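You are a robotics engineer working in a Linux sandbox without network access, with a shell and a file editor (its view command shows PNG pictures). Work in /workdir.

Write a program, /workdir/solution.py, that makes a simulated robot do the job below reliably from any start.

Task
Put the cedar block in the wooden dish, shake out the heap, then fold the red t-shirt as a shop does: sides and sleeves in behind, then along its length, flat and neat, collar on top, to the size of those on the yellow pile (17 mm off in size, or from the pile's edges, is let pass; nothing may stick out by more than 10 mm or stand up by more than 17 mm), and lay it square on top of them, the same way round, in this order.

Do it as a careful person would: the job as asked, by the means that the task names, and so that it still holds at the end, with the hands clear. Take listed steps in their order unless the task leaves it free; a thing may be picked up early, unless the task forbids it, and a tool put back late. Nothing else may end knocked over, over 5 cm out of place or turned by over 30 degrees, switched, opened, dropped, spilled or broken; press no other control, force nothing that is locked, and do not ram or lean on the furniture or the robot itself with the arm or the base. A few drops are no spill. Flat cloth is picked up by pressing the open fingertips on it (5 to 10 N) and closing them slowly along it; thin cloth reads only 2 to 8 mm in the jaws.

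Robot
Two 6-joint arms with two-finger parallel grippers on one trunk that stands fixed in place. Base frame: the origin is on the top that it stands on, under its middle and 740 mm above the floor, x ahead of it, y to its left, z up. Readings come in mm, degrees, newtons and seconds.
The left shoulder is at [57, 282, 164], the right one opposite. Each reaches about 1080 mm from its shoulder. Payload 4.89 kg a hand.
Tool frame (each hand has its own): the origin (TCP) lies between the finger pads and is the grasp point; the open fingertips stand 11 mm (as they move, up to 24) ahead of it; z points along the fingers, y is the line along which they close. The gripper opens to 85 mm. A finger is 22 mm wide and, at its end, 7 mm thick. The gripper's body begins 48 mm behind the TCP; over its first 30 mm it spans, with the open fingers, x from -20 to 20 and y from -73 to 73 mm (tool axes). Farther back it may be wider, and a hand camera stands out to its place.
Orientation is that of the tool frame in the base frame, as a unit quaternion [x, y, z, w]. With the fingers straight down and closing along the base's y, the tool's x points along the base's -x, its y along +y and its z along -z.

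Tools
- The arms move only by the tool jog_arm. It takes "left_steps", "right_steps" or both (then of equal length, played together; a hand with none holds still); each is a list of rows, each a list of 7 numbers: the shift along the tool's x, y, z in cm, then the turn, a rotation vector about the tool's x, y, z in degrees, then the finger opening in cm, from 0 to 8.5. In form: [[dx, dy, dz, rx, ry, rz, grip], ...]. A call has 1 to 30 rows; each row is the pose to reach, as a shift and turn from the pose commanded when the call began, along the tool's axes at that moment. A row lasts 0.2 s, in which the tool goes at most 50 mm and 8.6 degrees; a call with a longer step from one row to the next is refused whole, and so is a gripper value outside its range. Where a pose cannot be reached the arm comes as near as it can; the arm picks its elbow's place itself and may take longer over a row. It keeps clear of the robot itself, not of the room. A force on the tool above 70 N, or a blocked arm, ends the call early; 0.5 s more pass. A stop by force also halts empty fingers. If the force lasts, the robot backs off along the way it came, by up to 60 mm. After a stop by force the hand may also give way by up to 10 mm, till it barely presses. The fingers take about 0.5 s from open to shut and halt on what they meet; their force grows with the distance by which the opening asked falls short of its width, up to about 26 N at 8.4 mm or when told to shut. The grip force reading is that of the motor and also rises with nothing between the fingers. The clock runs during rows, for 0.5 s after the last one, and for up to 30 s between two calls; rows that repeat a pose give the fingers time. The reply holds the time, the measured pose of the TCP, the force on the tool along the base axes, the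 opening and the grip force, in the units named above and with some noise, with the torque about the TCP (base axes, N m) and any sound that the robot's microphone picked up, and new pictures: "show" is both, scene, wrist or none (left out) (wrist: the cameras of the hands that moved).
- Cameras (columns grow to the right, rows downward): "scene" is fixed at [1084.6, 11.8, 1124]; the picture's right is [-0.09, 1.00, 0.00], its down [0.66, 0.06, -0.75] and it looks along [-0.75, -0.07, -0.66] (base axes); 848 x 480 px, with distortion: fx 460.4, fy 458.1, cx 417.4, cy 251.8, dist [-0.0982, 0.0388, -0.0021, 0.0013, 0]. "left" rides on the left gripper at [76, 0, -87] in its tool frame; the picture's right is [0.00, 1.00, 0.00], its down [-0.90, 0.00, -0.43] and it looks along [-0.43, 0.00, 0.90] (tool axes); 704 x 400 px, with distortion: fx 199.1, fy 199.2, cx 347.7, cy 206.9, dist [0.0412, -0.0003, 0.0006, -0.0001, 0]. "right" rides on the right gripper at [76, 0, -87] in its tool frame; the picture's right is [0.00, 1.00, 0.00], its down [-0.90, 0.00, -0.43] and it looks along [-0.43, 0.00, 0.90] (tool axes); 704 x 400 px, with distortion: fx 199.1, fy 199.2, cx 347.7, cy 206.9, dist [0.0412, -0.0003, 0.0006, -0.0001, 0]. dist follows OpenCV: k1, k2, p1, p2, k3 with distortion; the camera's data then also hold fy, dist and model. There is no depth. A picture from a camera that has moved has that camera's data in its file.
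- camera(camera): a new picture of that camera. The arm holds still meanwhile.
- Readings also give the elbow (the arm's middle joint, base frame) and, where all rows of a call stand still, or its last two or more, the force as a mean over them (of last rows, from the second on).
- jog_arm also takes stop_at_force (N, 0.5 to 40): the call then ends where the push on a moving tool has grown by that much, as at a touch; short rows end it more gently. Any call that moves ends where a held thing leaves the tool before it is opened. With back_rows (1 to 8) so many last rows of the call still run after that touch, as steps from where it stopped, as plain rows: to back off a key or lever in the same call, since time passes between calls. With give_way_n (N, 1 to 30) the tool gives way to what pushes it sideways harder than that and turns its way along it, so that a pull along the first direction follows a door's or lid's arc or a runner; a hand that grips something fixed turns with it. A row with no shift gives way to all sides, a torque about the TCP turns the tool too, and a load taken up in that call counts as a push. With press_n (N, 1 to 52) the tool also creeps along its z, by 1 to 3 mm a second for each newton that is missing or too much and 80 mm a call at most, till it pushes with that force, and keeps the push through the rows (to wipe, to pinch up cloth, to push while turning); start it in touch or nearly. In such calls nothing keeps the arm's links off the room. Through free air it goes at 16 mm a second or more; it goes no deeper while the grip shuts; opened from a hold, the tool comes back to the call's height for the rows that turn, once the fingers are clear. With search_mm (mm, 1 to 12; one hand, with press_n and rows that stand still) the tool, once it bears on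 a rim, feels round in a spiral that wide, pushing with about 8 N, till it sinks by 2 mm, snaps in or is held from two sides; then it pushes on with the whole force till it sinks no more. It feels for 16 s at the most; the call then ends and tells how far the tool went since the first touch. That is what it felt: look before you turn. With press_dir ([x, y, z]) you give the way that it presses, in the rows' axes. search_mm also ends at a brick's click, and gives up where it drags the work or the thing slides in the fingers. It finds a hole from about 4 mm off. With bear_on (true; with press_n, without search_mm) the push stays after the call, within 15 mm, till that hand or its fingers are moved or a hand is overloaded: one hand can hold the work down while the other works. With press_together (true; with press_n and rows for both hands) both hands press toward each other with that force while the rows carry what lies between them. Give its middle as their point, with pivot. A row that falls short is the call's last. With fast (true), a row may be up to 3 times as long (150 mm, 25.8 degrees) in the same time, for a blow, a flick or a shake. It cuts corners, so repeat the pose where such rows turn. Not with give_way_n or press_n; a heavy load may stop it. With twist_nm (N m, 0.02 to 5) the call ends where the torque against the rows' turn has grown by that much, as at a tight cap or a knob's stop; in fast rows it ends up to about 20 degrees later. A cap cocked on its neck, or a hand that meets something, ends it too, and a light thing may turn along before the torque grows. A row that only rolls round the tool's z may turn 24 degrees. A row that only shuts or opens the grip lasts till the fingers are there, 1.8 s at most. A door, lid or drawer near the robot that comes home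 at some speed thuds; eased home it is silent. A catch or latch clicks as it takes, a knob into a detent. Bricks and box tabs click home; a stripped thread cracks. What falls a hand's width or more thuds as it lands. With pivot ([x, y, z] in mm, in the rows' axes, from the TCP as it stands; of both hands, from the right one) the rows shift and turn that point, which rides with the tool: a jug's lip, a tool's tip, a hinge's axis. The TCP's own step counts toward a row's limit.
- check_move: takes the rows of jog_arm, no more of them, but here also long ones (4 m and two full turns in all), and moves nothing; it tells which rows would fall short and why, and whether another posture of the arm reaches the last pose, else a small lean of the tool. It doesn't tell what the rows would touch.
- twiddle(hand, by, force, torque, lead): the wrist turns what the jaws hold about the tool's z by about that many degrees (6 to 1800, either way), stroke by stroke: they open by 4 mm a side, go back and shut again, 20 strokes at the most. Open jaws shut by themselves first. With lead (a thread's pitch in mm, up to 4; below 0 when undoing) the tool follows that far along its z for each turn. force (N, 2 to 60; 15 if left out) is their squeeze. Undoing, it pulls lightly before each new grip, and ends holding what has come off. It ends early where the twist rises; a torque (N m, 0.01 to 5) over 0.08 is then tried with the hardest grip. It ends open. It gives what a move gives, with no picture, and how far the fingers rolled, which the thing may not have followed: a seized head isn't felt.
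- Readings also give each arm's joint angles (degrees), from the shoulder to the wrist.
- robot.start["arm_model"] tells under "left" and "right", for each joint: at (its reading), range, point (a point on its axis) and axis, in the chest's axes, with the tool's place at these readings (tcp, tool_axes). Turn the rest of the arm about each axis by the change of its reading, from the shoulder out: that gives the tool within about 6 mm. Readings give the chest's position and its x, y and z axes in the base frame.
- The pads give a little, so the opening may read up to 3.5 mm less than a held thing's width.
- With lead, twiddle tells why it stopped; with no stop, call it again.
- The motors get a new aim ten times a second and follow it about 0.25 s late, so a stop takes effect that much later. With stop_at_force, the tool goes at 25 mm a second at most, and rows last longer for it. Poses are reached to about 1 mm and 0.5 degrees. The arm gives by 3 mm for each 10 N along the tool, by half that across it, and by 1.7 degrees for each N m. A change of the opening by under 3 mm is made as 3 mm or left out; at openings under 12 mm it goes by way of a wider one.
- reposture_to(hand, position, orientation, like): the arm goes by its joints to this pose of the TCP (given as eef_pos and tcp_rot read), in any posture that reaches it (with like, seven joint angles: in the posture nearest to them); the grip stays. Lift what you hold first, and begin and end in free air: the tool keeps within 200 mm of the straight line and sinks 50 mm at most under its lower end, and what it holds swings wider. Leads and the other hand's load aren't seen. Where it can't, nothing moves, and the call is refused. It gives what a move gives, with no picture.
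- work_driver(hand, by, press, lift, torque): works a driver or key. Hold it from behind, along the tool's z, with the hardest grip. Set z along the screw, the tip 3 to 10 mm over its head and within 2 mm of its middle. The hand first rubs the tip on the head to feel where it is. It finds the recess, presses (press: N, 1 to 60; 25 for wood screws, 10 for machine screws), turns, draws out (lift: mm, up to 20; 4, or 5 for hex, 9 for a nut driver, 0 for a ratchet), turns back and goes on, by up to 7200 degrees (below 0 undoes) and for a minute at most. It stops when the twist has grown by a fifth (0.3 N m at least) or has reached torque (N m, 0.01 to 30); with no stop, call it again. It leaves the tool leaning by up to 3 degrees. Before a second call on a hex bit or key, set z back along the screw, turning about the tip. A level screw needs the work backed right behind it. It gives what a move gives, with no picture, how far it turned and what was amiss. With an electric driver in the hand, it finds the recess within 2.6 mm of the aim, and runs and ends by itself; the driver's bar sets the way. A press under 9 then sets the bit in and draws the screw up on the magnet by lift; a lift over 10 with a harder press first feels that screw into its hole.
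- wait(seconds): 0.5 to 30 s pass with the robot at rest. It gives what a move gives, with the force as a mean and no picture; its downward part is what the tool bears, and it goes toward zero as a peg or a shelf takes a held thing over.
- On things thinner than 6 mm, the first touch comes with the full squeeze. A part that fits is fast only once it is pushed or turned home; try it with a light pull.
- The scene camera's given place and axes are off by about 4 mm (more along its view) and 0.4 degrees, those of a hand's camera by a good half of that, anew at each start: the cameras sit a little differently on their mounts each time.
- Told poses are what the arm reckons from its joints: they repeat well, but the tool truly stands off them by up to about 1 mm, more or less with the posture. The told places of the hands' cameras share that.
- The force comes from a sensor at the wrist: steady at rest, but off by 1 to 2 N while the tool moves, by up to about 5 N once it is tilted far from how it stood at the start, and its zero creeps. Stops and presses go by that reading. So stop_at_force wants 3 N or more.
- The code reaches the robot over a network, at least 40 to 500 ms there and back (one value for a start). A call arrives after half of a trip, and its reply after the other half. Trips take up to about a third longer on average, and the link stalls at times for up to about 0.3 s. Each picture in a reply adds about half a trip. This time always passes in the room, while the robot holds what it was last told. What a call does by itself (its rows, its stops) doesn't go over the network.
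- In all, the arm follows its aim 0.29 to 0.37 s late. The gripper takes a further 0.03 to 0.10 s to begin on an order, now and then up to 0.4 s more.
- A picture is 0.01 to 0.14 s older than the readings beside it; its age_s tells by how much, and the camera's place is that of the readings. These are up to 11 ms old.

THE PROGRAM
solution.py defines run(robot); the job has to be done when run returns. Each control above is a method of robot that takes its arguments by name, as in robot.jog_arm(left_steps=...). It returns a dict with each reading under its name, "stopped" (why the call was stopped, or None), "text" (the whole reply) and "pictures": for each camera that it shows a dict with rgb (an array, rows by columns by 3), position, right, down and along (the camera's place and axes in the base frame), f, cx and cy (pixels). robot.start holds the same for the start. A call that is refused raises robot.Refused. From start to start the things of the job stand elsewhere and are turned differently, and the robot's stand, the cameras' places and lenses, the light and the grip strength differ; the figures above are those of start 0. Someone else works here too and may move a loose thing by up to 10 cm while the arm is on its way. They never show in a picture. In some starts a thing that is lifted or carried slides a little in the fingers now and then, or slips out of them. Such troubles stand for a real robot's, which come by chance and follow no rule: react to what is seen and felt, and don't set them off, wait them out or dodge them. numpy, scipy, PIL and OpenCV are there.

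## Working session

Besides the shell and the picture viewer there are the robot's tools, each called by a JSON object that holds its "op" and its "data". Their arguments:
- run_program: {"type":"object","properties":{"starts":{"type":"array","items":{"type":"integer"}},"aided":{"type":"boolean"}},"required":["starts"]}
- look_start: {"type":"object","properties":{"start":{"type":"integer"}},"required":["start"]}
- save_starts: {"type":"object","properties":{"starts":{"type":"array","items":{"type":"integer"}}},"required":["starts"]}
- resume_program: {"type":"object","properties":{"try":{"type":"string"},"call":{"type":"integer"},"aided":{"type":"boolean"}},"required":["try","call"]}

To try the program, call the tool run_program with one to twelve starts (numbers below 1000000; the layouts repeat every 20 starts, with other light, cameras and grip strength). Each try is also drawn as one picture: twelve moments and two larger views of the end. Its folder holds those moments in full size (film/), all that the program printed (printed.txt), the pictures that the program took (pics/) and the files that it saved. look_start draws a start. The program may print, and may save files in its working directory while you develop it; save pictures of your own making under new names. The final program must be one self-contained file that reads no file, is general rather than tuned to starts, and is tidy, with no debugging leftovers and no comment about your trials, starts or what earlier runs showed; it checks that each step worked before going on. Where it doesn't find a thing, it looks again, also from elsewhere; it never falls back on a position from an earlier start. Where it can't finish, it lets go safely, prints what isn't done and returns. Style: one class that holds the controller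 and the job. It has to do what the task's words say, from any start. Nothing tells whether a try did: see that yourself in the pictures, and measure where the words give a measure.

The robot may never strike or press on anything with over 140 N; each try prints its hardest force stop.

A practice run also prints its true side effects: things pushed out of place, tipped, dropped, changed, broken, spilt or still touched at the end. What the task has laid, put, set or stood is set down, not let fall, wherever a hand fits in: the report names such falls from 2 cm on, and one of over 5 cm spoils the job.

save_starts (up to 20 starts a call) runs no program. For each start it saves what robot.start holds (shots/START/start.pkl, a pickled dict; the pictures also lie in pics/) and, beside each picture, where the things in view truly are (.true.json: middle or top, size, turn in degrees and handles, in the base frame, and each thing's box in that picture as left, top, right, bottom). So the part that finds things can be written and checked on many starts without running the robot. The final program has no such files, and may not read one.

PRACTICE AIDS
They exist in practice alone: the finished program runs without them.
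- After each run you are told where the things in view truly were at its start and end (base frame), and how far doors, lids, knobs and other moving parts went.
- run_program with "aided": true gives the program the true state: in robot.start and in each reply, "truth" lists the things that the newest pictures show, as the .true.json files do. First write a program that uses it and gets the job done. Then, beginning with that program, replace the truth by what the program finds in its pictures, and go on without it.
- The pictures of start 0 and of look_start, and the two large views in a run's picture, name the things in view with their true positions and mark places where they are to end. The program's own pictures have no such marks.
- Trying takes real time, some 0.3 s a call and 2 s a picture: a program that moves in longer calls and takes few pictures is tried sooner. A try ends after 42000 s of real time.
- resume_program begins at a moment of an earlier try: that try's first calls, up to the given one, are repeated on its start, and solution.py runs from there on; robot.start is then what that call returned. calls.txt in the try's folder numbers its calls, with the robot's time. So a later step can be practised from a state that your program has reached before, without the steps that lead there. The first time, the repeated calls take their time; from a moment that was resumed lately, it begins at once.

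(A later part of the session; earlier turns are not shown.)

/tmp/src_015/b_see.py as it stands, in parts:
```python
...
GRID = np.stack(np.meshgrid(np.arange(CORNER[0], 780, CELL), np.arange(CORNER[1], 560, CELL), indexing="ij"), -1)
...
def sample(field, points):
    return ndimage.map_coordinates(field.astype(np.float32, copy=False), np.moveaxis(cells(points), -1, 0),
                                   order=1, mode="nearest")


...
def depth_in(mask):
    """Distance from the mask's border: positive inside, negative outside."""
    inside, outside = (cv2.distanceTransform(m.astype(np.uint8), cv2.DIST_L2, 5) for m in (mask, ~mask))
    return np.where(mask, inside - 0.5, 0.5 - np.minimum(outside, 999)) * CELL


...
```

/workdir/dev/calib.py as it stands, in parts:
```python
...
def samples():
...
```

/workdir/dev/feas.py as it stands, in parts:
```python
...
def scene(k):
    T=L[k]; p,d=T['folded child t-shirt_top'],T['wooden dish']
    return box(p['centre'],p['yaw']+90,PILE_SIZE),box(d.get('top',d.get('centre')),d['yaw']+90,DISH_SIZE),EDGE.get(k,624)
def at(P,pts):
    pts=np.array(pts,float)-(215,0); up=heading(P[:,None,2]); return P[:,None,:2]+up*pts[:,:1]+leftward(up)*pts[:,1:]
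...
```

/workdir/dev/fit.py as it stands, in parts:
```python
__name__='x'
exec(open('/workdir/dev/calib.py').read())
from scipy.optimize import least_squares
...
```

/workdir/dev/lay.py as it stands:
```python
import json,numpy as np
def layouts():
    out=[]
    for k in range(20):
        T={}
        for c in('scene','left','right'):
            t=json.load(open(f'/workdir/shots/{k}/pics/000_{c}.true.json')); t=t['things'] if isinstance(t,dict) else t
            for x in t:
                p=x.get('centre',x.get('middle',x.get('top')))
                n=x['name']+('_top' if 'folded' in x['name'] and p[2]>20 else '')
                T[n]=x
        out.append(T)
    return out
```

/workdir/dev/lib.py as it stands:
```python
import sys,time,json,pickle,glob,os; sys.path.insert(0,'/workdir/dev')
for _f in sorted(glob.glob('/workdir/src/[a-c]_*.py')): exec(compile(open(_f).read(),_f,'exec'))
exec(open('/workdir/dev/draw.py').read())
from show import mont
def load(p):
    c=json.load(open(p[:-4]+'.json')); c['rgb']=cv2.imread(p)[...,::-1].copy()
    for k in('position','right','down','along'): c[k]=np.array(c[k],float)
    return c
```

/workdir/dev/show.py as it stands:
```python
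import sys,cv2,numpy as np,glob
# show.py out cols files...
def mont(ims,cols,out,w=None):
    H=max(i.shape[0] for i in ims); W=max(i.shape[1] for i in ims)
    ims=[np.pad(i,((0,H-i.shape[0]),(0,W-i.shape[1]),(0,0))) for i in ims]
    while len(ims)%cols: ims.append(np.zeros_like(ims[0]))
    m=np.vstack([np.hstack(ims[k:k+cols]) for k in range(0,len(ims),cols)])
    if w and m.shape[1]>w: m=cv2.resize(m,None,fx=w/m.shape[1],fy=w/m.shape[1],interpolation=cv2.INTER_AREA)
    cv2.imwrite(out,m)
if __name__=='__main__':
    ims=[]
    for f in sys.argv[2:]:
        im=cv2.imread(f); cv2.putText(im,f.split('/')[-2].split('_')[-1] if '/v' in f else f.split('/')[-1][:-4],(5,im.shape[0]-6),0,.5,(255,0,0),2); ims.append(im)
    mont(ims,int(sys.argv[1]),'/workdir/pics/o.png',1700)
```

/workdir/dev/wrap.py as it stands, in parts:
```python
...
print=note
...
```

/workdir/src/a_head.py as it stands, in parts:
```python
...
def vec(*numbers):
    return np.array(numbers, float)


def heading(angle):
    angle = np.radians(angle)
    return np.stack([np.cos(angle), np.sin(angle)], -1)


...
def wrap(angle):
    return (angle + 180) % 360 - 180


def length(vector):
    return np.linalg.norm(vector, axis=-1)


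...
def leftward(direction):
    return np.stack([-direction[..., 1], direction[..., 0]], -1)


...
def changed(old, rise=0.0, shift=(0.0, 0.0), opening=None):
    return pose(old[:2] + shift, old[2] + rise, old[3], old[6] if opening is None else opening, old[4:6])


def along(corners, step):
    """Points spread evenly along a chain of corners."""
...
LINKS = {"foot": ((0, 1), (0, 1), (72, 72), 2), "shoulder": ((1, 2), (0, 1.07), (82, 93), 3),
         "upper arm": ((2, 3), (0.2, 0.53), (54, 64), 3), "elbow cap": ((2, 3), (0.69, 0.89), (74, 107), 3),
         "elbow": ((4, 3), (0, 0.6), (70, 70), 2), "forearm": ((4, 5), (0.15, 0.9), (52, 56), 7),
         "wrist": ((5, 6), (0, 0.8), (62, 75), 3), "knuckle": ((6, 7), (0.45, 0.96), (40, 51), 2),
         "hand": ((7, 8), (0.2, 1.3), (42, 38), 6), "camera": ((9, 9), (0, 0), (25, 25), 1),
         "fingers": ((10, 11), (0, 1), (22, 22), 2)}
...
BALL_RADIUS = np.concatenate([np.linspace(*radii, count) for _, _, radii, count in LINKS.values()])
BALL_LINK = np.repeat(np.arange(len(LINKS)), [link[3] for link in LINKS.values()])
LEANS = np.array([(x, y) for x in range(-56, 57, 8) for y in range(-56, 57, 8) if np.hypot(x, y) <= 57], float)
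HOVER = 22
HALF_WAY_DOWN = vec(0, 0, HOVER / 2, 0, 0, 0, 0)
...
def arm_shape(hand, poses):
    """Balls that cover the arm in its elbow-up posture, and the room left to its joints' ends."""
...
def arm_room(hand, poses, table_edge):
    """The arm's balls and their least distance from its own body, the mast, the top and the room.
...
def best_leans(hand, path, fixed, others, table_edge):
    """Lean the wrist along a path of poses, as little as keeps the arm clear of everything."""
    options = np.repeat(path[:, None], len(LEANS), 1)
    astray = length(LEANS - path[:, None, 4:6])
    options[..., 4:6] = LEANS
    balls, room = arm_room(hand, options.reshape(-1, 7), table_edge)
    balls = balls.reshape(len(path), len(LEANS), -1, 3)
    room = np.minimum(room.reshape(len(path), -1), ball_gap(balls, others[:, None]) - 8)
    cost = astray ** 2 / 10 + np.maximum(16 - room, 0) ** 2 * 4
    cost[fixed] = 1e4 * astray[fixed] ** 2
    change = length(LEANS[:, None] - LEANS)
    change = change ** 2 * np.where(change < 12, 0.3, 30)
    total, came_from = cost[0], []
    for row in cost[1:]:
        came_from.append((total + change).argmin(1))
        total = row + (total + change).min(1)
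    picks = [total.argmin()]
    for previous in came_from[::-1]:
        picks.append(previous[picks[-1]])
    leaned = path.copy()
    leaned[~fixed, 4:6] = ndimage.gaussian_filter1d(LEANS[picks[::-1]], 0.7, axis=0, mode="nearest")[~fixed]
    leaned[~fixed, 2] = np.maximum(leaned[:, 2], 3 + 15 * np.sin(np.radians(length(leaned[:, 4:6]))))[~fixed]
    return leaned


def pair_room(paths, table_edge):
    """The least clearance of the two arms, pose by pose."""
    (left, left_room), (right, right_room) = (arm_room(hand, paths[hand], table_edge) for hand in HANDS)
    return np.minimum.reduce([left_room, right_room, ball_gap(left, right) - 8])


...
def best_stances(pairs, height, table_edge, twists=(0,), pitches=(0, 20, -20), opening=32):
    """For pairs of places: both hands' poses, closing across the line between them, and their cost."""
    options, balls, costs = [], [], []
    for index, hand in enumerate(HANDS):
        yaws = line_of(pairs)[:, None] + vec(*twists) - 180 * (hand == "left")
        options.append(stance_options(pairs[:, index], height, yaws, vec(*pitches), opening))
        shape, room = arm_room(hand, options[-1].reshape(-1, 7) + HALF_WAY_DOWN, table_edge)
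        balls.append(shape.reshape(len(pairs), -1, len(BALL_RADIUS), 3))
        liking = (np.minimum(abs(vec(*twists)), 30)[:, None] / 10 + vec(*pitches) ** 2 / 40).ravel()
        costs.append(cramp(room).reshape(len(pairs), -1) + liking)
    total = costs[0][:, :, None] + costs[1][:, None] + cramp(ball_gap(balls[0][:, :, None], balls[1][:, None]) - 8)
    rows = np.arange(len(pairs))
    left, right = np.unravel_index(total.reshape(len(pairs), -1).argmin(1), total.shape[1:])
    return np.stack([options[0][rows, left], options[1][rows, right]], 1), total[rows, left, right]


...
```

View /workdir/pics/o.png

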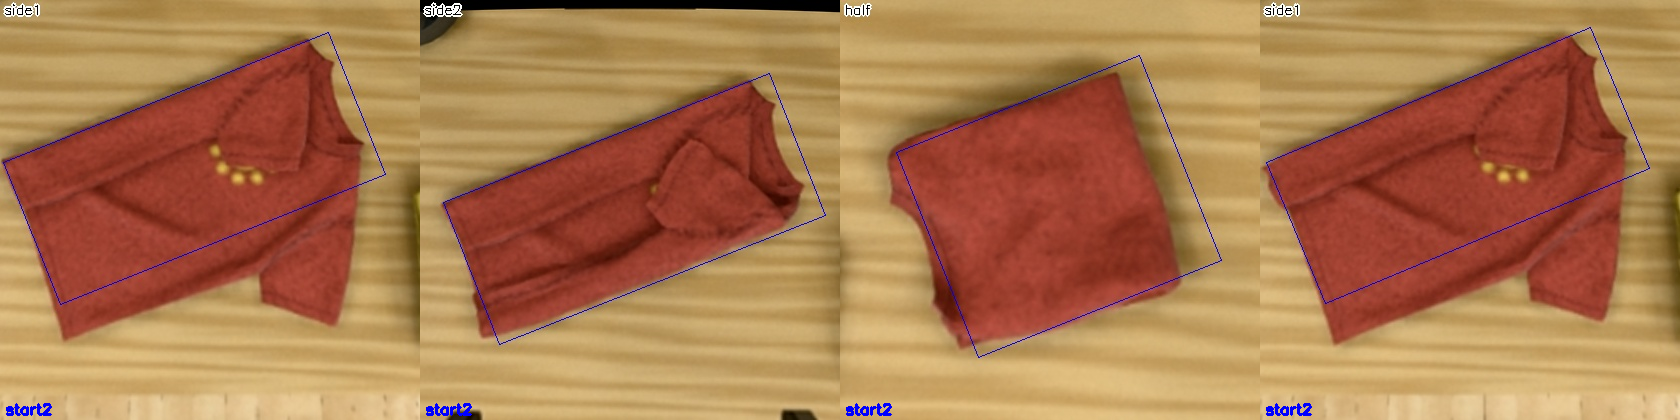

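```bash
cd /workdir && for k in 8 9 17 6; do echo "=== $k"; cut -c1-260 runs/015_start$k/log.txt | sed "s/, /,/g; s/{'lies_open.*//" | grep -v '^  \|^Trace' | awk '{k=$4 $5 $6 $7; if(k!=last)print; last=k}' | head -42; done
```

```text
=== 8
 14    20    34 find_dish None
 16    24    40 release l[520,570,280,0,0,0] o=85.1 F[0,0,0] r[476,-527,18,0,0,0] o=34.8 F[0,0,0]
 19    27    45 find_dish {'middle': [480,-528],'angle': 178.6,'size': [161,113]}
 20    27    46 find_block {'middle': [480,-524],'angle': 180.0,'size': [66,34],'floor': 6}
 22    30    50 cloth top0.00 hem0.46 ov0.19 w34 dn CUT 
 24    33    55 cloth top0.58 hem0.00 ov0.23 w20 dn whole 
 24    33    55 == draw_out
 26    39   253 pinched l[520,570,280,0,0,0] o=85.1 F[0,0,0] r[168,110,0,0,0,0] o=8.9 F[1,2,12]
 28    46   492 hung [450,-130,490,90,0] l[520,570,280,0,0,0] o=85.1 F[0,-1,0] r[450,-130,490,0,0,0] o=8.5 F[0,0,-1]
 28    46   493 lay at [138,5,90]
 30    55   776 release l[520,570,280,0,0,0] o=85.1 F[0,-1,0] r[138,5,7,0,14,0] o=8.5 F[4,0,12]
 33    60   872 cloth top0.00 hem0.59 ov0.32 w27 dn whole 
 33    60   872 == open_up
 36    76  1130 pinched l[100,36,2,-30,10,-6] o=8.1 F[-1,0,16] r[384,38,0,180,0,0] o=5.5 F[0,0,5]
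 39    86  1399 hung [450,-100,470,90,331] l[450,66,470,-120,0,0] o=4.1 F[0,-1,0] r[450,-265,470,90,0,0] o=3.3 F[1,1,0]
 39    86  1399 lay at [207,-310,120]
 41    95  1601 release l[124,-167,7,-90,0,6] o=4.1 F[3,1,8] r[290,-453,7,120,8,0] o=3.3 F[0,1,1]
 43    96  1653   TEXT left hand out of reach,approached as far as the arm can: row 1 (row 1: the arm would meet the other arm; short by 25.0 mm and 1.0 degrees)
 43    96  1653   TEXT right hand out of reach,approached as far as the arm can: row 1 (row 1: the arm would meet the other arm; short by 33.0 mm and 6.0 degrees)
 45    98  1655   TEXT left hand out of reach,approached as far as the arm can: row 1 (row 1: the arm would meet the other arm; short by 21.0 mm and 1.0 degrees)
 45    98  1655   TEXT right hand out of reach,approached as far as the arm can: row 1 (row 1: the arm would meet the other arm; short by 24.0 mm and 4.0 degrees)
 50   101  1660 == recover
 50   101  1660 setback: the shirt is not to be seen
 51   101  1661   TEXT right hand out of reach,approached as far as the arm can: row 1 (row 1: the arm would meet the other arm; short by 28.0 mm and 0.0 degrees)
 54   107  1667 cloth top0.59 hem0.24 ov0.41 w39 dn whole 
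 54   107  1667 == open_up
 56   120  1866 pinched l[292,-208,0,-92,0,0] o=5.2 F[-1,0,5] r[284,-428,4,118,11,-21] o=4.4 F[0,0,4]
 59   134  2183 hung [450,-100,470,90,508] l[450,154,470,-90,0,0] o=4.4 F[0,-2,-2] r[450,-354,470,120,0,0] o=4.4 F[0,2,0]
 59   134  2184 lay at [228,-187,105]
 61   141  2364 release l[162,58,7,-75,0,0] o=4.4 F[1,-2,0] r[294,-432,7,135,8,0] o=4.4 F[1,2,1]
 64   148  2406 cloth top0.73 hem0.31 ov0.55 w32 dn whole 
 64   148  2406 == open_up
 67   163  2581 pinched l[174,50,0,-28,0,0] o=4.1 F[0,-2,5] r[424,-82,0,152,0,0] o=4.4 F[-1,0,6]
 69   167  2674   TEXT stopped in row 4 (right hand): the held thing left the tool; the commanded pose is now the measured one
 69   169  2674 == recover
 69   169  2674 setback: the cloth is not in the right hand
 72   178  2753 hung [450,-10,490,90,0] l[450,-10,490,-90,0,0] o=3.7 F[0,0,-2] r[480,-520,280,0,0,0] o=84.7 F[0,0,0]
 72   178  2753 lay at [138,5,90]
 74   187  2828 release l[138,5,7,-90,0,0] o=3.7 F[1,0,0] r[480,-520,280,0,0,0] o=84.7 F[0,0,0]
 77   193  2855 cloth top0.44 hem0.37 ov0.36 w28 dn whole 
 77   193  2855 == open_up
 80   208  2962 pinched l[108,22,2,-40,9,-8] o=4.1 F[-1,1,6] r[546,-54,0,170,0,0] o=4.8 F[0,1,5]
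=== 9
 14    21    34 find_dish None
 16    25    41 release l[520,570,280,0,0,0] o=85.2 F[1,0,0] r[444,-481,18,18,0,0] o=34.8 F[0,0,0]
 19    28    46 find_dish {'middle': [445,-482],'angle': 18.4,'size': [163,113]}
 20    28    48 find_block {'middle': [446,-480],'angle': 17.5,'size': [71,43],'floor': 6}
 22    31    52 cloth top0.54 hem0.01 ov0.26 w34 UP CUT 
 24    33    56 cloth top0.00 hem0.39 ov0.23 w30 dn whole 
 24    33    56 == draw_out
 26    44   413 pinched l[520,570,280,0,0,0] o=85.2 F[1,0,0] r[210,124,0,0,0,0] o=8.4 F[1,2,14]
 28    51   631 hung [450,-130,490,90,0] l[520,570,280,0,0,0] o=85.2 F[1,0,0] r[450,-130,490,0,0,0] o=7.2 F[0,0,0]
 28    51   632 lay at [138,5,90]
 30    60   895 release l[520,570,280,0,0,0] o=85.2 F[1,0,0] r[138,5,7,0,14,0] o=7.2 F[5,-1,16]
 33    64   971 cloth top0.38 hem0.28 ov0.36 w45 dn whole 
 33    64   971 == open_up
 36    80  1237 pinched l[118,30,0,-22,0,0] o=3.2 F[-1,1,18] r[408,72,0,188,0,0] o=4.4 F[0,-1,7]
 39    90  1459 hung [450,-100,470,90,345] l[449,73,470,-120,0,0] o=3.2 F[0,-2,0] r[450,-272,470,90,0,0] o=2.0 F[0,2,1]
 39    90  1460 lay at [207,-310,128]
 41    98  1639 release l[101,-174,7,-82,0,8] o=3.2 F[3,0,6] r[313,-446,7,128,6,0] o=2.0 F[-1,2,0]
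 42    98  1675   TEXT left hand out of reach,approached as far as the arm can: row 4 (row 4: the arm would meet the other arm; short by 11.0 mm and 0.0 degrees)
 42    98  1675   TEXT right hand out of reach,approached as far as the arm can: row 4 (row 4: the arm would meet the other arm; short by 5.0 mm and 0.0 degrees)
 43   100  1685   TEXT left hand out of reach,approached as far as the arm can: row 1 (row 1: the arm would meet the other arm; short by 36.0 mm and 1.0 degrees)
 43   100  1685   TEXT right hand out of reach,approached as far as the arm can: row 1 (row 1: the arm would meet the other arm; short by 30.0 mm and 6.0 degrees)
 43   100  1685   TEXT stopped in row 1 (left hand): the arm was blocked (arm near the other arm); the commanded pose is now the measured one
 45   101  1687   TEXT left hand out of reach,approached as far as the arm can: row 1 (row 1: the arm would meet the other arm; short by 32.0 mm and 0.0 degrees)
 45   101  1687   TEXT right hand out of reach,approached as far as the arm can: row 1 (row 1: the arm would meet the other arm; short by 25.0 mm and 6.0 degrees)
 47   102  1689   TEXT left hand out of reach,approached as far as the arm can: row 1 (row 1: the arm would meet the other arm; short by 25.0 mm and 0.0 degrees)
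 47   102  1689   TEXT right hand out of reach,approached as far as the arm can: row 1 (row 1: the arm would meet the other arm; short by 22.0 mm and 4.0 degrees)
 47   102  1689   TEXT stopped in row 1 (left hand): the arm was blocked (arm near the other arm); the commanded pose is now the measured one
 49   103  1690   TEXT left hand out of reach,approached as far as the arm can: row 1 (row 1: the arm would meet the other arm; short by 26.0 mm and 0.0 degrees)
 49   103  1690   TEXT right hand out of reach,approached as far as the arm can: row 1 (row 1: the arm would meet the other arm; short by 22.0 mm and 4.0 degrees)
 49   103  1690   TEXT stopped in row 1 (left hand): the arm was blocked (arm near the other arm); the commanded pose is now the measured one
 50   104  1691 == recover
 50   104  1691 setback: the shirt is not to be seen
 51   104  1692   TEXT left hand out of reach,approached as far as the arm can: row 1 (row 1: the arm would meet the other arm; short by 25.0 mm and 0.0 degrees)
 51   104  1692   TEXT right hand out of reach,approached as far as the arm can: row 1 (row 1: the arm would meet the other arm; short by 22.0 mm and 4.0 degrees)
 51   104  1692   TEXT stopped in row 1 (left hand): the arm was blocked (arm near the other arm); the commanded pose is now the measured one
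 53   104  1693   TEXT left hand out of reach,approached as far as the arm can: row 1 (row 1: the arm would meet the other arm; short by 25.0 mm and 0.0 degrees)
 53   104  1693   TEXT right hand out of reach,approached as far as the arm can: row 1 (row 1: the arm would meet the other arm; short by 22.0 mm and 4.0 degrees)
 53   104  1693   TEXT stopped in row 1 (left hand): the arm was blocked (arm near the other arm); the commanded pose is now the measured one
 55   105  1696   TEXT left hand out of reach,approached as far as the arm can: row 1 (row 1: the arm would meet the other arm; short by 25.0 mm and 0.0 degrees)
 55   105  1696   TEXT right hand out of reach,approached as far as the arm can: row 1 (row 1: the arm would meet the other arm; short by 22.0 mm and 4.0 degrees)
 55   105  1696   TEXT stopped in row 1 (left hand): the arm was blocked (arm near the other arm); the commanded pose is now the measured one
 57   106  1697   TEXT left hand out of reach,approached as far as the arm can: row 1 (row 1: the arm would meet the other arm; short by 25.0 mm and 0.0 degrees)
=== 17
 14    21    31 find_dish None
 16    26    37 release l[520,570,280,0,0,0] o=85.2 F[0,-1,0] r[439,-484,12,14,0,0] o=35.2 F[0,0,1]
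 19    29    42 find_dish {'middle': [441,-483],'angle': 14.0,'size': [164,113]}
 20    29    43 find_block {'middle': [442,-484],'angle': 13.2,'size': [72,39],'floor': 0}
 20    29    43 == move_block
 22    34    49 find_block None
 28    39    58 setback: the block is not to be seen
 30    44    63 find_dish {'middle': [441,-483],'angle': 13.6,'size': [163,113]}
 31    44    65 find_block {'middle': [442,-484],'angle': 14.0,'size': [70,38],'floor': 6}
 33    47    69 cloth top0.00 hem0.32 ov0.25 w31 dn CUT 
 35    48    72 cloth top0.00 hem0.34 ov0.24 w29 dn whole 
 35    48    72 == draw_out
 37    55   221 pinched l[520,570,280,0,0,0] o=85.2 F[1,-1,0] r[212,18,0,0,0,0] o=2.4 F[0,2,12]
 39    62   407 hung [450,-130,490,90,0] l[520,570,280,0,0,0] o=85.2 F[0,0,0] r[450,-130,490,0,0,0] o=2.4 F[0,0,0]
 39    62   407 lay at [138,5,90]
 41    70   609 release l[520,570,280,0,0,0] o=85.2 F[0,0,0] r[138,5,7,0,14,0] o=2.4 F[1,0,5]
 44    75   656 cloth top0.00 hem0.55 ov0.48 w41 dn whole 
 44    75   656 == open_up
 47    90   934 pinched l[130,8,0,-30,0,0] o=4.8 F[1,1,14] r[560,8,0,180,0,0] o=2.4 F[1,2,10]
 50   101  1166 hung [450,-100,469,90,489] l[450,145,469,-120,0,0] o=3.1 F[0,-2,0] r[450,-345,469,90,0,0] o=1.9 F[0,2,0]
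 50   101  1166 lay at [252,-199,112]
 52   109  1341 release l[160,28,7,-98,0,0] o=3.1 F[2,-2,1] r[344,-426,7,112,0,0] o=1.9 F[-1,2,1]
 55   115  1381 cloth top0.92 hem0.38 ov0.77 w33 UP whole 
 55   115  1381 == open_up
 58   134  1643 pinched l[142,24,0,-28,0,0] o=4.0 F[1,-1,8] r[532,-184,0,152,0,0] o=3.1 F[-2,-1,6]
 61   144  1853 hung [449,-100,471,90,496] l[449,148,471,-90,0,0] o=3.6 F[1,-2,0] r[449,-348,471,90,0,0] o=3.1 F[0,2,0]
 61   144  1854 lay at [228,-187,105]
 63   152  1992 release l[164,53,7,-75,0,0] o=3.6 F[2,-2,2] r[292,-427,7,105,8,0] o=3.1 F[0,2,0]
 66   158  2014 cloth top0.00 hem0.97 ov0.80 w33 dn whole 
 66   158  2014 == relayF
 68   170  2181 pinched l[446,6,0,-71,0,0] o=3.1 F[1,0,5] r[534,-254,0,109,0,0] o=3.1 F[-1,0,6]
 71   179  2324 hung [450,-100,440,90,313] l[450,56,440,-90,0,0] o=2.9 F[1,-2,1] r[450,-256,440,90,0,0] o=3.1 F[0,1,0]
 71   179  2324 lay at [195,-310,150]
 73   189  2486 release l[60,-232,14,-30,26,40] o=2.9 F[2,0,1] r[330,-388,14,150,-14,46] o=2.9 F[1,6,8]
 73   189  2486   room -0.1 {'left': [[60,-232,14,-30,28,40,10],[56,-239,64,-30,40,40,20]],'right': [[330,-388,15,150,-12,50,10],[326,-395,64,150,-8,56,20]]}
 74   191  2511   room -3.5 {'right': [[326,-395,95,150,-8,56,20],[414,-120,470,0,8,0,85]],'left': [[56,-239,95,-30,40,40,20],[520,420,280,0,8,8,85]]}
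 75   191  2515   TEXT left hand out of reach,approached as far as the arm can: row 1 (row 1: the arm would meet the other arm; short by 13.0 mm and 0.0 degrees)
 77   192  2518   TEXT right hand out of reach,approached as far as the arm can: row 1 (row 1: the arm would meet the other arm; short by 21.0 mm and 0.0 degrees)
 77   192  2518   TEXT stopped in row 1 (left hand): the arm was blocked (arm near the other arm); the commanded pose is now the measured one
 79   194  2521   TEXT left hand out of reach,approached as far as the arm can: row 1 (row 1: the arm would meet the other arm; short by 43.0 mm and 0.0 degrees)
 82   198  2525 == recover
 82   198  2525 setback: the shirt is not to be seen
=== 6
 11    14    25 find_block {'middle': [313,220],'angle': 137.7,'size': [71,36],'floor': 42}
 16    24    40 find_dish None
 18    29    47 release l[520,570,280,0,0,0] o=85.2 F[0,0,1] r[318,-505,14,10,12,2] o=34.8 F[2,0,0]
 21    32    52 find_dish {'middle': [321,-503],'angle': 10.5,'size': [166,115]}
 22    32    53 find_block {'middle': [318,-503],'angle': 10.6,'size': [73,39],'floor': 6}
 24    35    58 cloth top0.49 hem0.00 ov0.36 w14 dn whole 
 24    35    58 == draw_out
 25    35    77   TEXT left hand out of reach,approached as far as the arm can: row 17 (row 17: the arm would meet the robot's body; short by 14.0 mm and 0.0 degrees)
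 25    40    77 == recover
 25    40    77 setback: an arm fell short of its pose
 27    44   123 cloth top0.53 hem0.00 ov0.37 w14 dn whole 
 27    44   123 == draw_out
 29    56   463 pinched l[56,134,0,0,0,0] o=8.4 F[1,1,14] r[480,-520,280,0,0,0] o=85.2 F[0,0,0]
 31    63   673 hung [338,-10,490,90,0] l[338,-10,490,0,0,0] o=7.9 F[0,0,0] r[480,-520,280,0,0,0] o=85.2 F[0,0,0]
 31    63   674 lay at [60,152,98]
 33    72   942 release l[60,152,7,0,0,-8] o=7.9 F[5,1,18] r[480,-520,280,0,0,0] o=85.2 F[1,0,0]
 36    77  1069 cloth top0.00 hem0.56 ov0.38 w24 dn whole 
 36    77  1069 == open_up
 38    91  1326 == recover
 38    91  1326 setback: the cloth is not in the left hand
 38    91  1326 release l[226,316,4,-144,19,14] o=0.0 F[0,-1,4] r[120,74,0,96,0,0] o=3.6 F[-2,0,11]
 42    98  1376 cloth top0.00 hem0.57 ov0.37 w23 dn whole 
 42    98  1376 == open_up
 44   111  1608 == recover
 44   111  1608 setback: the cloth is not in the left hand
 44   111  1608 release l[228,314,4,-144,19,14] o=0.0 F[0,-1,3] r[120,72,0,96,0,0] o=5.2 F[0,1,8]
 48   119  1693 cloth top0.00 hem0.58 ov0.38 w26 dn whole 
 48   119  1693 == open_up
 50   123  1718   TEXT stopped in row 17 (right hand): the force on the tool passed its limit at 85 N (the readings are from after the stop); the commanded pose is now the measured one
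 50   128  1718 == recover
 50   128  1718 setback: stopped in row 17 (right hand): the force on the tool passed its limit at 85 N (the readings are from after the stop); the commanded pose is now the measured one
 51   128  1743   TEXT left hand out of reach,approached as far as the arm can: row 16 (row 16: the arm would meet the other arm; short by 9.0 mm and 4.0 degrees)
 53   136  1748 cloth top0.00 hem0.58 ov0.37 w25 dn whole 
 53   136  1748 == open_up
 54   136  1764   TEXT stopped in row 16 (left hand): the force on the tool passed its limit at 74 N (the readings are from after the stop); the commanded pose is now the measured one
 54   140  1764 == recover
 54   140  1764 setback: stopped in row 16 (left hand): the force on the tool passed its limit at 74 N (the readings are from after the stop); the commanded pose is now the measured one
 56   144  1793 cloth top0.00 hem0.59 ov0.38 w26 dn whole 
 56   144  1793 == open_up
 57   144  1808   TEXT stopped in row 16 (left hand): the force on the tool passed its limit at 70 N (the readings are from after the stop); the commanded pose is now the measured one
 57   149  1808 == recover
 57   149  1808 setback: stopped in row 16 (left hand): the force on the tool passed its limit at 70 N (the readings are from after the stop); the commanded pose is now the measured one
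```

```bash
cd /workdir && sed -n 38,48p runs/015_start9/calls.txt | cut -c1-300; ls runs/015_start9/film; cat dev/calib.py dev/exp/calib.py | cut -c1-260; grep -n "check_move" -r runs/016_start0/log.txt | head -3; head -c 1500 runs/016_start0/log.txt; ls runs/016_start0
```

```text
38 86.8 s jog_arm
39 89.9 s jog_arm
40 93.5 s jog_arm
41 98.3 s jog_arm
42 99.8 s jog_arm
43 100.6 s jog_arm
44 100.7 s camera
45 101.7 s jog_arm
46 101.8 s camera
47 102.6 s jog_arm
48 102.7 s camera
00_0s.png
01_13s.png
02_21s.png
03_31s.png
04_44s.png
05_60s.png
06_68s.png
07_87s.png
08_100s.png
09_112s.png
10_118s.png
11_125s.png
exec(open('/workdir/dev/lib.py').read())
import re,collections
def samples():
    S=[];skip=collections.Counter()
    for f in glob.glob('/workdir/runs/016*/cm.pkl'):
        for kind,mv,rows,t in pickle.load(open(f,'rb')):
            m=re.findall(r'(left|right) hand would fall short: rows? ([\d, ]+).*?\(row (\d+): ([^;)]*)[;)](?: short by ([\d.]+) mm and ([\d.]+))?',t)
            if not m: S.append((kind,mv,{h:rows[h][-1] for h in HANDS},'none',t)); continue
            m=sorted(m,key=lambda a:int(a[2])); h,_,r,why,sh,dg=m[0]; r=int(r)
            if r<=7: skip[why]+=1; continue
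            P={h:rows[h][r-1].copy() for h in HANDS}; step=rows[mv][r-1]-rows[mv][r-2]
            P[mv]-=step*.5
            S.append((kind,mv,P,why,(sh,dg,round(length(step[:3]),1))))
    return S,skip
def segs(hand,poses):
    # true capsules from the chain
    b,_=arm_shape(hand,poses); pts=np.linalg.pinv(BALL_MIX)@b.astype(float)
    foot,sh,sh2,el2,el,w1,w2,w3,hb,cam,f1,f2=np.moveaxis(pts,1,0); up=vec(0,0,1); inw=unit(sh2-sh); ua=unit(el-sh); fa=unit(w1-el); kn=unit(w3-w2); tz=unit(hb-w3); tcp=hb+70*tz
    return {'base':(sh-100*up,sh+20*up,60),'ua0':(sh+38*inw,sh+158*inw,60),'ua':(sh2,sh2+400*ua,50),'el':(el+27*inw,el+147*inw,55),'fa':(el+7*inw+10*fa,el+7*inw+390*fa,38),'w1':(w1-13*inw,w1+127*inw,40),'w2':(w2-10*kn,w2+110*kn,40),'w3':(w3-20*tz,w3+90*tz,40),
def segdist(a,b):
    s=np.linspace(0,1,40)[:,None,None]; A=a[0]+(a[1]-a[0])*s; d=b[1]-b[0]; t=np.clip(((A-b[0])*d).sum(-1)/np.maximum((d*d).sum(-1),1e-9),0,1)
    return length(A-b[0]-t[...,None]*d).min(0)-a[2]-b[2]
if __name__=='__main__':
    S,skip=samples(); print(len(S),skip,collections.Counter((s[0],s[3]) for s in S))
    A=[s for s in S if s[0]==0 and 'other arm' in s[3]]
    L=segs('left',np.array([s[2]['left'] for s in A])); R=segs('right',np.array([s[2]['right'] for s in A]))
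    names=[(a,b) for a in L for b in R]; D=np.array([segdist(L[a],R[b]) for a,b in names]); k=D.argmin(0); G=collections.defaultdict(list)
    for i,j in enumerate(k): G[tuple(sorted(names[j]))].append(D[j,i])
    for n,v in sorted(G.items()): print(n,len(v),np.percentile(v,[0,10,50,90,100]).round())
import pickle,re
def experiment(J):
    rng=np.random.default_rng(int(abs(J.at['left'][0])*100)); J.edge=900
    J.travel({'left':pose((480,230),250,-45,0),'right':pose((480,-300),250,45,0)})
    def rnd(h,n):
        P=np.zeros((n,7)); P[:,0]=rng.uniform(0,620,n); P[:,1]=rng.uniform(-520,330,n); P[:,2]=np.where(rng.random(n)<.6,rng.uniform(35,130,n),rng.uniform(130,500,n))
        P[:,3]=rng.uniform(-170,60,n) if h=='left' else rng.uniform(-60,190,n)
        P[:,4:6]=rng.normal(0,16,(n,2)).clip(-45,45)*(rng.random((n,1))<.6); P[:,6]=rng.choice([0,32,85],n); return P
    def own(h,P):
        b,room=arm_shape(h,P); x,y,z=np.moveaxis(b,-1,0); mv=BALL_LINK>=2
        mast=np.minimum(np.hypot(x+7+0.165*z,y)-24,length(b-vec(15,-35,125))-45)
        return b,room,np.minimum((mast-BALL_RADIUS)[:,mv].min(1),ball_gap(b,b,BALL_LINK>=6,BALL_LINK<=2)),(z-BALL_RADIUS)[:,mv&(BALL_LINK<=6)].min(1)
    def gaps(L,R):
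        a,b=own('left',L),own('right',R); return np.stack([ball_gap(a[0],b[0]),a[2],b[2],a[1]+40,b[1]+40,a[3],b[3]],1)
    out=[]; t0=time.time()
    while len(out)<420 and time.time()-t0<900:
        kind=rng.choice([0,0,0,1,2]); n=60; P={h:rnd(h,n) for h in HANDS}; mv=HANDS[kind-1] if kind else rng.choice(HANDS)
        if kind: P[other(mv)][:]=ASIDE[other(mv)]; P[other(mv)][:,0]=560; P[mv][:,0]*=.6
        g=gaps(P['left'],P['right']); oth=np.delete(g,kind,1).min(1); ok=np.flatnonzero((abs(g[:,kind]-15)<20)&(oth>50))
        if not len(ok): continue
        Q={h:P[h][ok[0]] for h in HANDS}; D={h:np.tile(Q[h],(4,1)) for h in HANDS}; D[mv][1:,:3]+=np.eye(3)*4
        g=gaps(D['left'],D['right'])[:,kind]; grad=(g[1:]-g[0])/4; grad[2]*=.3
        if length(grad)<.45: continue
        d=unit(grad); s=np.linspace((75-g[0])/length(grad),(-25-g[0])/length(grad),24)
        fine={h:np.tile(Q[h],(24,1)) for h in HANDS}; fine[mv][:,:3]+=s[:,None]*d
        path={h:spread(np.array([J.at[h],fine[h][0]]),[24]) for h in HANDS}
        if gaps(path['left'],path['right']).min()<42 or np.delete(gaps(fine['left'],fine['right']),kind,1).min()<40 or fine[mv][:,2].min()<25: continue
        arg={}; rows={}
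        for h in HANDS:
            rows[h]=np.vstack([path[h][4::4],fine[h]]); rows[h][:,6]=Q[h][6]; tcp,axes=tool_frames(rows[h]); back=Rotation.from_quat(J.reply[h+'_tcp_rot']).inv()
            arg[h+'_steps']=np.column_stack([back.apply(tcp-J.reply[h+'_eef_pos'])/10,(back*Rotation.from_matrix(axes)).as_rotvec(degrees=True),rows[h][:,6]/10]).tolist()
        try: t=J.robot.r.check_move(**arg)['text']
        except J.robot.Refused as e: t='REF '+str(e)
        out.append((kind,mv,rows,t)); pickle.dump(out,open('cm.pkl','wb'))
calls.txt
cm.pkl
film
film.png
log.txt
pics
printed.txt
solution.py
```

```bash
cd /workdir && cat > /tmp/a.py <<'E'
exec(open('/workdir/dev/calib.py').read().split("if __name__")[0])
def links(L,R):
    a,b=arm_shape('left',L[None])[0][0],arm_shape('right',R[None])[0][0]
    g=length(a[:,None]-b)-BALL_RADIUS[:,None]-BALL_RADIUS; i,j=np.unravel_index(g.argmin(),g.shape); n=list(LINKS); return round(float(g.min()),1),n[BALL_LINK[i]],n[BALL_LINK[j]]
for L,R in (((101,-174,7,-82,0,8,20),(313,-446,7,128,6,0,20)),((124,-167,7,-90,0,6,20),(290,-453,7,120,8,0,20))):
    L,R=vec(*L),vec(*R)
    for dz in (0,25,50,85,120): print(dz,links(changed(L,dz),changed(R,dz)),arm_room('left',changed(L,dz)[None],624)[1])
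S,skip=samples(); print(len(S),skip,collections.Counter((s[0],s[3]) for s in S))
G=collections.defaultdict(list)
for s in S:
    if s[0]==0 and 'other arm' in s[3]:
        g,a,b=links(s[2]['left'],s[2]['right']); G[tuple(sorted((a,b)))].append(g)
for n,v in sorted(G.items()): print(n,len(v),np.percentile(v,[0,10,50,90,100]).round())
print(S[0][4]); print([t for k,m,r,t in pickle.load(open('runs/016_start0/cm.pkl','rb'))][:3])
E
python3 /tmp/a.py; python3 dev/show.py 2 runs/015_start9/film/08_100s.png runs/015_start9/film/11_125s.png
```

```text
0 (17.0, 'hand', 'shoulder') [32.78326416]
25 (13.6, 'hand', 'shoulder') [38.49794006]
50 (11.2, 'hand', 'shoulder') [44.22721863]
85 (7.6, 'hand', 'shoulder') [52.26968384]
120 (3.1, 'knuckle', 'elbow cap') [60.3338623]
0 (19.8, 'hand', 'shoulder') [52.68382263]
25 (17.5, 'hand', 'shoulder') [58.42456055]
50 (16.2, 'hand', 'shoulder') [64.17637634]
85 (12.1, 'knuckle', 'upper arm') [72.24549866]
120 (10.6, 'hand', 'shoulder') [70.91918182]
1675 Counter({'the arm would meet the other arm': 5}) Counter({(np.int64(0), 'the arm would meet the other arm'): 612, (np.int64(1), "the arm would meet the robot's body"): 312, (np.int64(2), "the arm would meet the robot's body"): 283, (np.int64(2), 'none'): 182, (np.int64(1), 'none'): 168, (np.int64(0), 'none'): 118})
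('camera', 'camera') 1 [-11. -11. -11. -11. -11.]
('camera', 'elbow cap') 9 [-33. -26. -10.  -5.  -5.]
('camera', 'forearm') 1 [-24. -24. -24. -24. -24.]
('camera', 'hand') 9 [-25. -20. -14.  -7.  -6.]
('camera', 'knuckle') 18 [-21. -14.  -8.   3.   4.]
('camera', 'shoulder') 15 [-31. -21. -14.  -0.   9.]
('camera', 'upper arm') 2 [-21. -20. -16. -12. -11.]
('camera', 'wrist') 16 [-33. -30. -12.  -4.  -3.]
('elbow cap', 'fingers') 20 [-26. -19.  -7.   1.   3.]
('elbow cap', 'hand') 23 [-33. -20.  -8.   6.  13.]
('elbow cap', 'knuckle') 52 [-28. -22. -12.  -3.   4.]
('elbow cap', 'wrist') 3 [-23. -22. -20. -19. -18.]
('fingers', 'hand') 23 [-40. -22. -12.  -2.  -1.]
('fingers', 'knuckle') 24 [-17. -14.  -7.  -3.   8.]
('fingers', 'shoulder') 16 [-30. -25. -18. -10.  -8.]
('fingers', 'wrist') 37 [-26. -17.  -9.  -3.  10.]
('forearm', 'hand') 3 [-22. -22. -21.  -8.  -4.]
('forearm', 'knuckle') 5 [-14.  -8.   1.   2.   2.]
('hand', 'hand') 13 [-25. -23. -17.  -4.   0.]
('hand', 'knuckle') 74 [-24. -17.  -6.   7.  17.]
('hand', 'shoulder') 20 [-37. -21.  -8.   3.   6.]
('hand', 'upper arm') 1 [-8. -8. -8. -8. -8.]
('hand', 'wrist') 76 [-32. -19.  -8.   3.  12.]
('knuckle', 'knuckle') 30 [-21. -17. -13.  -1.   1.]
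('knuckle', 'upper arm') 13 [-19. -16. -15.  -7.   5.]
('knuckle', 'wrist') 86 [-26. -17. -10.   1.   8.]
('upper arm', 'wrist') 1 [-22. -22. -22. -22. -22.]
('wrist', 'wrist') 21 [-18. -13.  -4.   4.  10.]
('4.0', '0.0', np.float64(4.3))
['every row is in reach', 'every row is in reach', "right hand would fall short: row 28, 29, 30 (row 28: the arm would meet the robot's body; short by 5.0 mm and 0.0 degrees; no clear posture reaches the last pose from here; it does with the tool turned by [-12.0, 8.0, -2.0] degrees about the base axes)"]
```

View /workdir/pics/o.png

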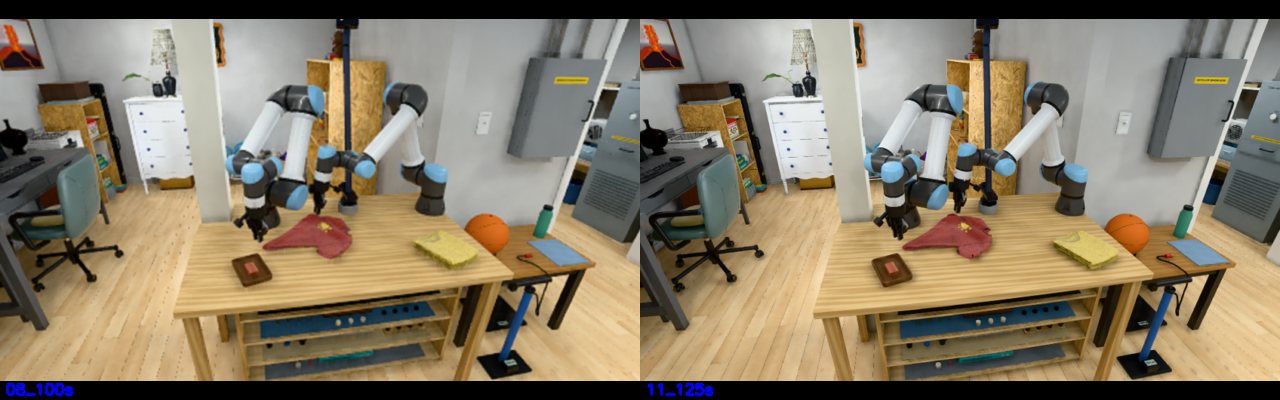

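```bash
cd /workdir && cat > dev/feas2.py <<'E'
exec(open('/workdir/dev/feas.py').read().split("def at(")[0])
def laid(lays,local):
    local=np.array(local,float); line=heading(lays[:,None,2]); return lays[:,None,:2]-leftward(line)*local[:,:1]+line*local[:,1:]
OUT=np.array([(0,-200),(235,-200),(235,56),(272,48),(328,118),(225,190),(150,216),(90,225),(0,205)],float)
def study(k,drag=True):
    pile,dish,edge=scene(k); taken=pile.mask|dish.mask|(GRID[...,0]<10)
    for foot,r in(((-7,0),55),((60,420),80),((60,-420),80)): taken=taken|(length(GRID-foot)<r)
    free=depth_in(~taken)
    P=np.stack(np.meshgrid(np.arange(60,460,20),np.arange(-340,120,20),np.arange(-30,211,7.5)),-1).reshape(-1,3).astype(float)
    w=laid(P,along(np.vstack([OUT,OUT[0]]),30)); c={'obst':(np.maximum(25-sample(free,w),0)**2).sum(1)/20,'edge':(np.maximum(w[...,0]-edge+12,0)**2).sum(1)/10}
    tot=c['obst']+c['edge']; lo,hi=(0,24,-24),(0,22,-22,44,-44)
    def seq(stops,sw,tw=0):
        r=[]
        for o in([1,-1] if sw else [1]):
            r.append(sum(best_stances(laid(P,p[::o]),z,edge,(tw,),pit)[1] for p,z,pit in stops))
        return np.min(r,0)
    tasks=[('layE',[([(0,184),(0,-184)],7,hi)],0,0),('collar',[([(21,197),(161,197)],0,lo),([(21,-170),(161,-170)],12,hi)],1,0),
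      ('side',[([(307,106),(219,-184)],0,lo),([(51,106),(139,-184)],8,hi)],1,0),('layS',[([(458,184),(458,-184)],353,hi),([(229,184),(229,-184)],180,hi)],0,0)]
    if drag: tasks.insert(1,('drag',[([(23,-15),(159,-15)],0,lo)],0,0))
    for i,(n,st,sw,tw) in enumerate(tasks):
        keep=np.argsort(tot)[:[3000,1800,800,400,300][i]]; P,tot=P[keep],tot[keep]; c={a:b[keep] for a,b in c.items()}
        c[n]=seq(st,sw); tot=tot+c[n]
    o=np.argsort(tot); j=o[0]; alt=[i for i in o if abs(wrap(P[i,2]-P[j,2]))>25][:1]
    for j in [j]+alt: print(k,edge,P[j].astype(int),int(tot[j]),{a:int(b[j]) for a,b in c.items() if b[j]>=8})
if __name__=='__main__':
    for k in eval(sys.argv[1]): study(k,len(sys.argv)<3)
E
sed -i 's/ball_gap(balls, others\[:, None\]) - 8/ball_gap(balls, others[:, None]) - ARM_GAP/; s/ball_gap(left, right) - 8/ball_gap(left, right) - ARM_GAP/; s/balls\[1\]\[:, None\]) - 8)/balls[1][:, None]) - ARM_GAP)/; s/^HOVER = 22/ARM_GAP, HOVER = 10, 22/' src/a_head.py && grep -n ARM_GAP src/a_head.py && time python3 dev/feas2.py "[0,1,2,6,7,10,13,14,15,19]"; python3 dev/feas2.py "[6,10,14,15,19]" nodrag
cat > /tmp/b.py <<'E'
exec(open('/workdir/dev/lib.py').read())
for x in (150,200,250,300,350,400,450,500):
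    row=[]
    for y in (-300,-200,-100,0,100,200,300):
        a=np.arange(-120,130,5.); pairs=vec(x,y)+np.stack([68*heading(a+90),-68*heading(a+90)],1)
        c=best_stances(pairs,1,624,(0,),(0,12,-12,24,-24))[1]; ok=a[c<900]; row.append('%4d..%3d'%(ok.min(),ok.max()) if len(ok) else '     -   ')
    print(x,*row)
E
python3 /tmp/b.py
```

```text
81:ARM_GAP, HOVER = 10, 22
172:    room = np.minimum(room.reshape(len(path), -1), ball_gap(balls, others[:, None]) - ARM_GAP)
193:    return np.minimum.reduce([left_room, right_room, ball_gap(left, right) - ARM_GAP])
226:    total = costs[0][:, :, None] + costs[1][:, None] + cramp(ball_gap(balls[0][:, :, None], balls[1][:, None]) - ARM_GAP)
0 624 [ 260 -100  105] 28 {'drag': 14, 'collar': 14}
0 624 [260 -20  67] 1239 {'layE': 12, 'drag': 14, 'collar': 12, 'layS': 1195}
1 624 [ 300 -180   90] 103 {'obst': 11, 'layE': 12, 'drag': 14, 'collar': 46, 'layS': 12}
1 624 [400  40  -7] 3379 {'obst': 52, 'layS': 3327}
2 624 [ 280 -140  105] 34 {'drag': 19, 'collar': 14}
2 624 [380 100  -7] 1241 {'layS': 1241}
6 470 [ 180 -160  105] 213 {'obst': 96, 'layE': 56, 'drag': 20, 'collar': 39}
6 470 [120 -80  60] 1695 {'obst': 77, 'layE': 48, 'drag': 14, 'collar': 1464, 'side': 63, 'layS': 26}
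7 624 [ 280 -180   97] 51 {'layE': 14, 'drag': 18, 'collar': 18}
7 624 [360  80  -7] 2416 {'obst': 47, 'layS': 2369}
10 470 [180 -80 112] 64 {'edge': 10, 'layE': 12, 'drag': 14, 'collar': 23}
10 470 [140 -20  75] 205 {'edge': 67, 'layE': 12, 'drag': 14, 'collar': 94, 'side': 12}
13 624 [ 300 -180   90] 114 {'obst': 23, 'layE': 12, 'drag': 14, 'collar': 46, 'layS': 12}
13 624 [380  60 -22] 2749 {'obst': 65, 'layE': 18, 'layS': 2660}
14 524 [ 240 -100  105] 45 {'layE': 8, 'drag': 14, 'collar': 14}
14 524 [160 -20  75] 179 {'obst': 27, 'layE': 40, 'drag': 14, 'collar': 84, 'side': 12}
15 520 [ 200 -160   97] 109 {'layE': 48, 'drag': 14, 'collar': 45}
15 520 [300 100   0] 2576 {'obst': 172, 'edge': 57, 'layS': 2346}
19 570 [220 100  60] 347 {'obst': 334, 'layS': 12}
19 570 [280  20  97] 362 {'obst': 212, 'edge': 97, 'drag': 14, 'collar': 26, 'layS': 12}
6 470 [ 180 -240  112] 57 {'edge': 10, 'layE': 22, 'collar': 24}
6 470 [ 200 -260  142] 405 {'edge': 264, 'layE': 68, 'collar': 53, 'side': 12}
10 470 [180 -80 112] 50 {'edge': 10, 'layE': 12, 'collar': 23}
10 470 [120   0  75] 179 {'obst': 39, 'layE': 24, 'collar': 90, 'side': 12, 'layS': 12}
14 524 [ 220 -120  120] 8 {}
14 524 [ 260 -180  165] 78 {'layE': 18, 'collar': 20, 'layS': 39}
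15 520 [ 220 -200  120] 20 {'layE': 12}
15 520 [ 200 -140   90] 180 {'obst': 11, 'edge': 16, 'layE': 48, 'collar': 104}
19 570 [ 180 -260  112] 83 {'obst': 40, 'layE': 14, 'collar': 24}
19 570 [220 100  60] 347 {'obst': 334, 'layS': 12}
150      -         -    -115..110  -70.. 70 -110..115      -         -   
200      -      35.. 65 -120..115 -115..115 -115..125  -45..-35      -   
250  -55..-20 -120.. 75 -120..115 -120..125 -115..125  -75..125      -   
300 -115.. 40 -120.. 95 -120..110 -120..125 -110..125  -95..125  -40.. 45
350 -115.. 75 -120.. 95 -120..110 -120..120 -110..125  -95..125  -75.. 80
400 -120.. 80 -120.. 95 -120..105 -115..115 -105..125  -95..125  -80..125
450 -120.. 80 -120.. 95 -120..105 -115..115 -105..120  -95..125  -80..125
500 -120.. 80 -120.. 90 -120..105 -110..110 -105..120  -90..125  -80..125
real	0m19.761s
user	0m12.048s
sys	0m5.935s
```

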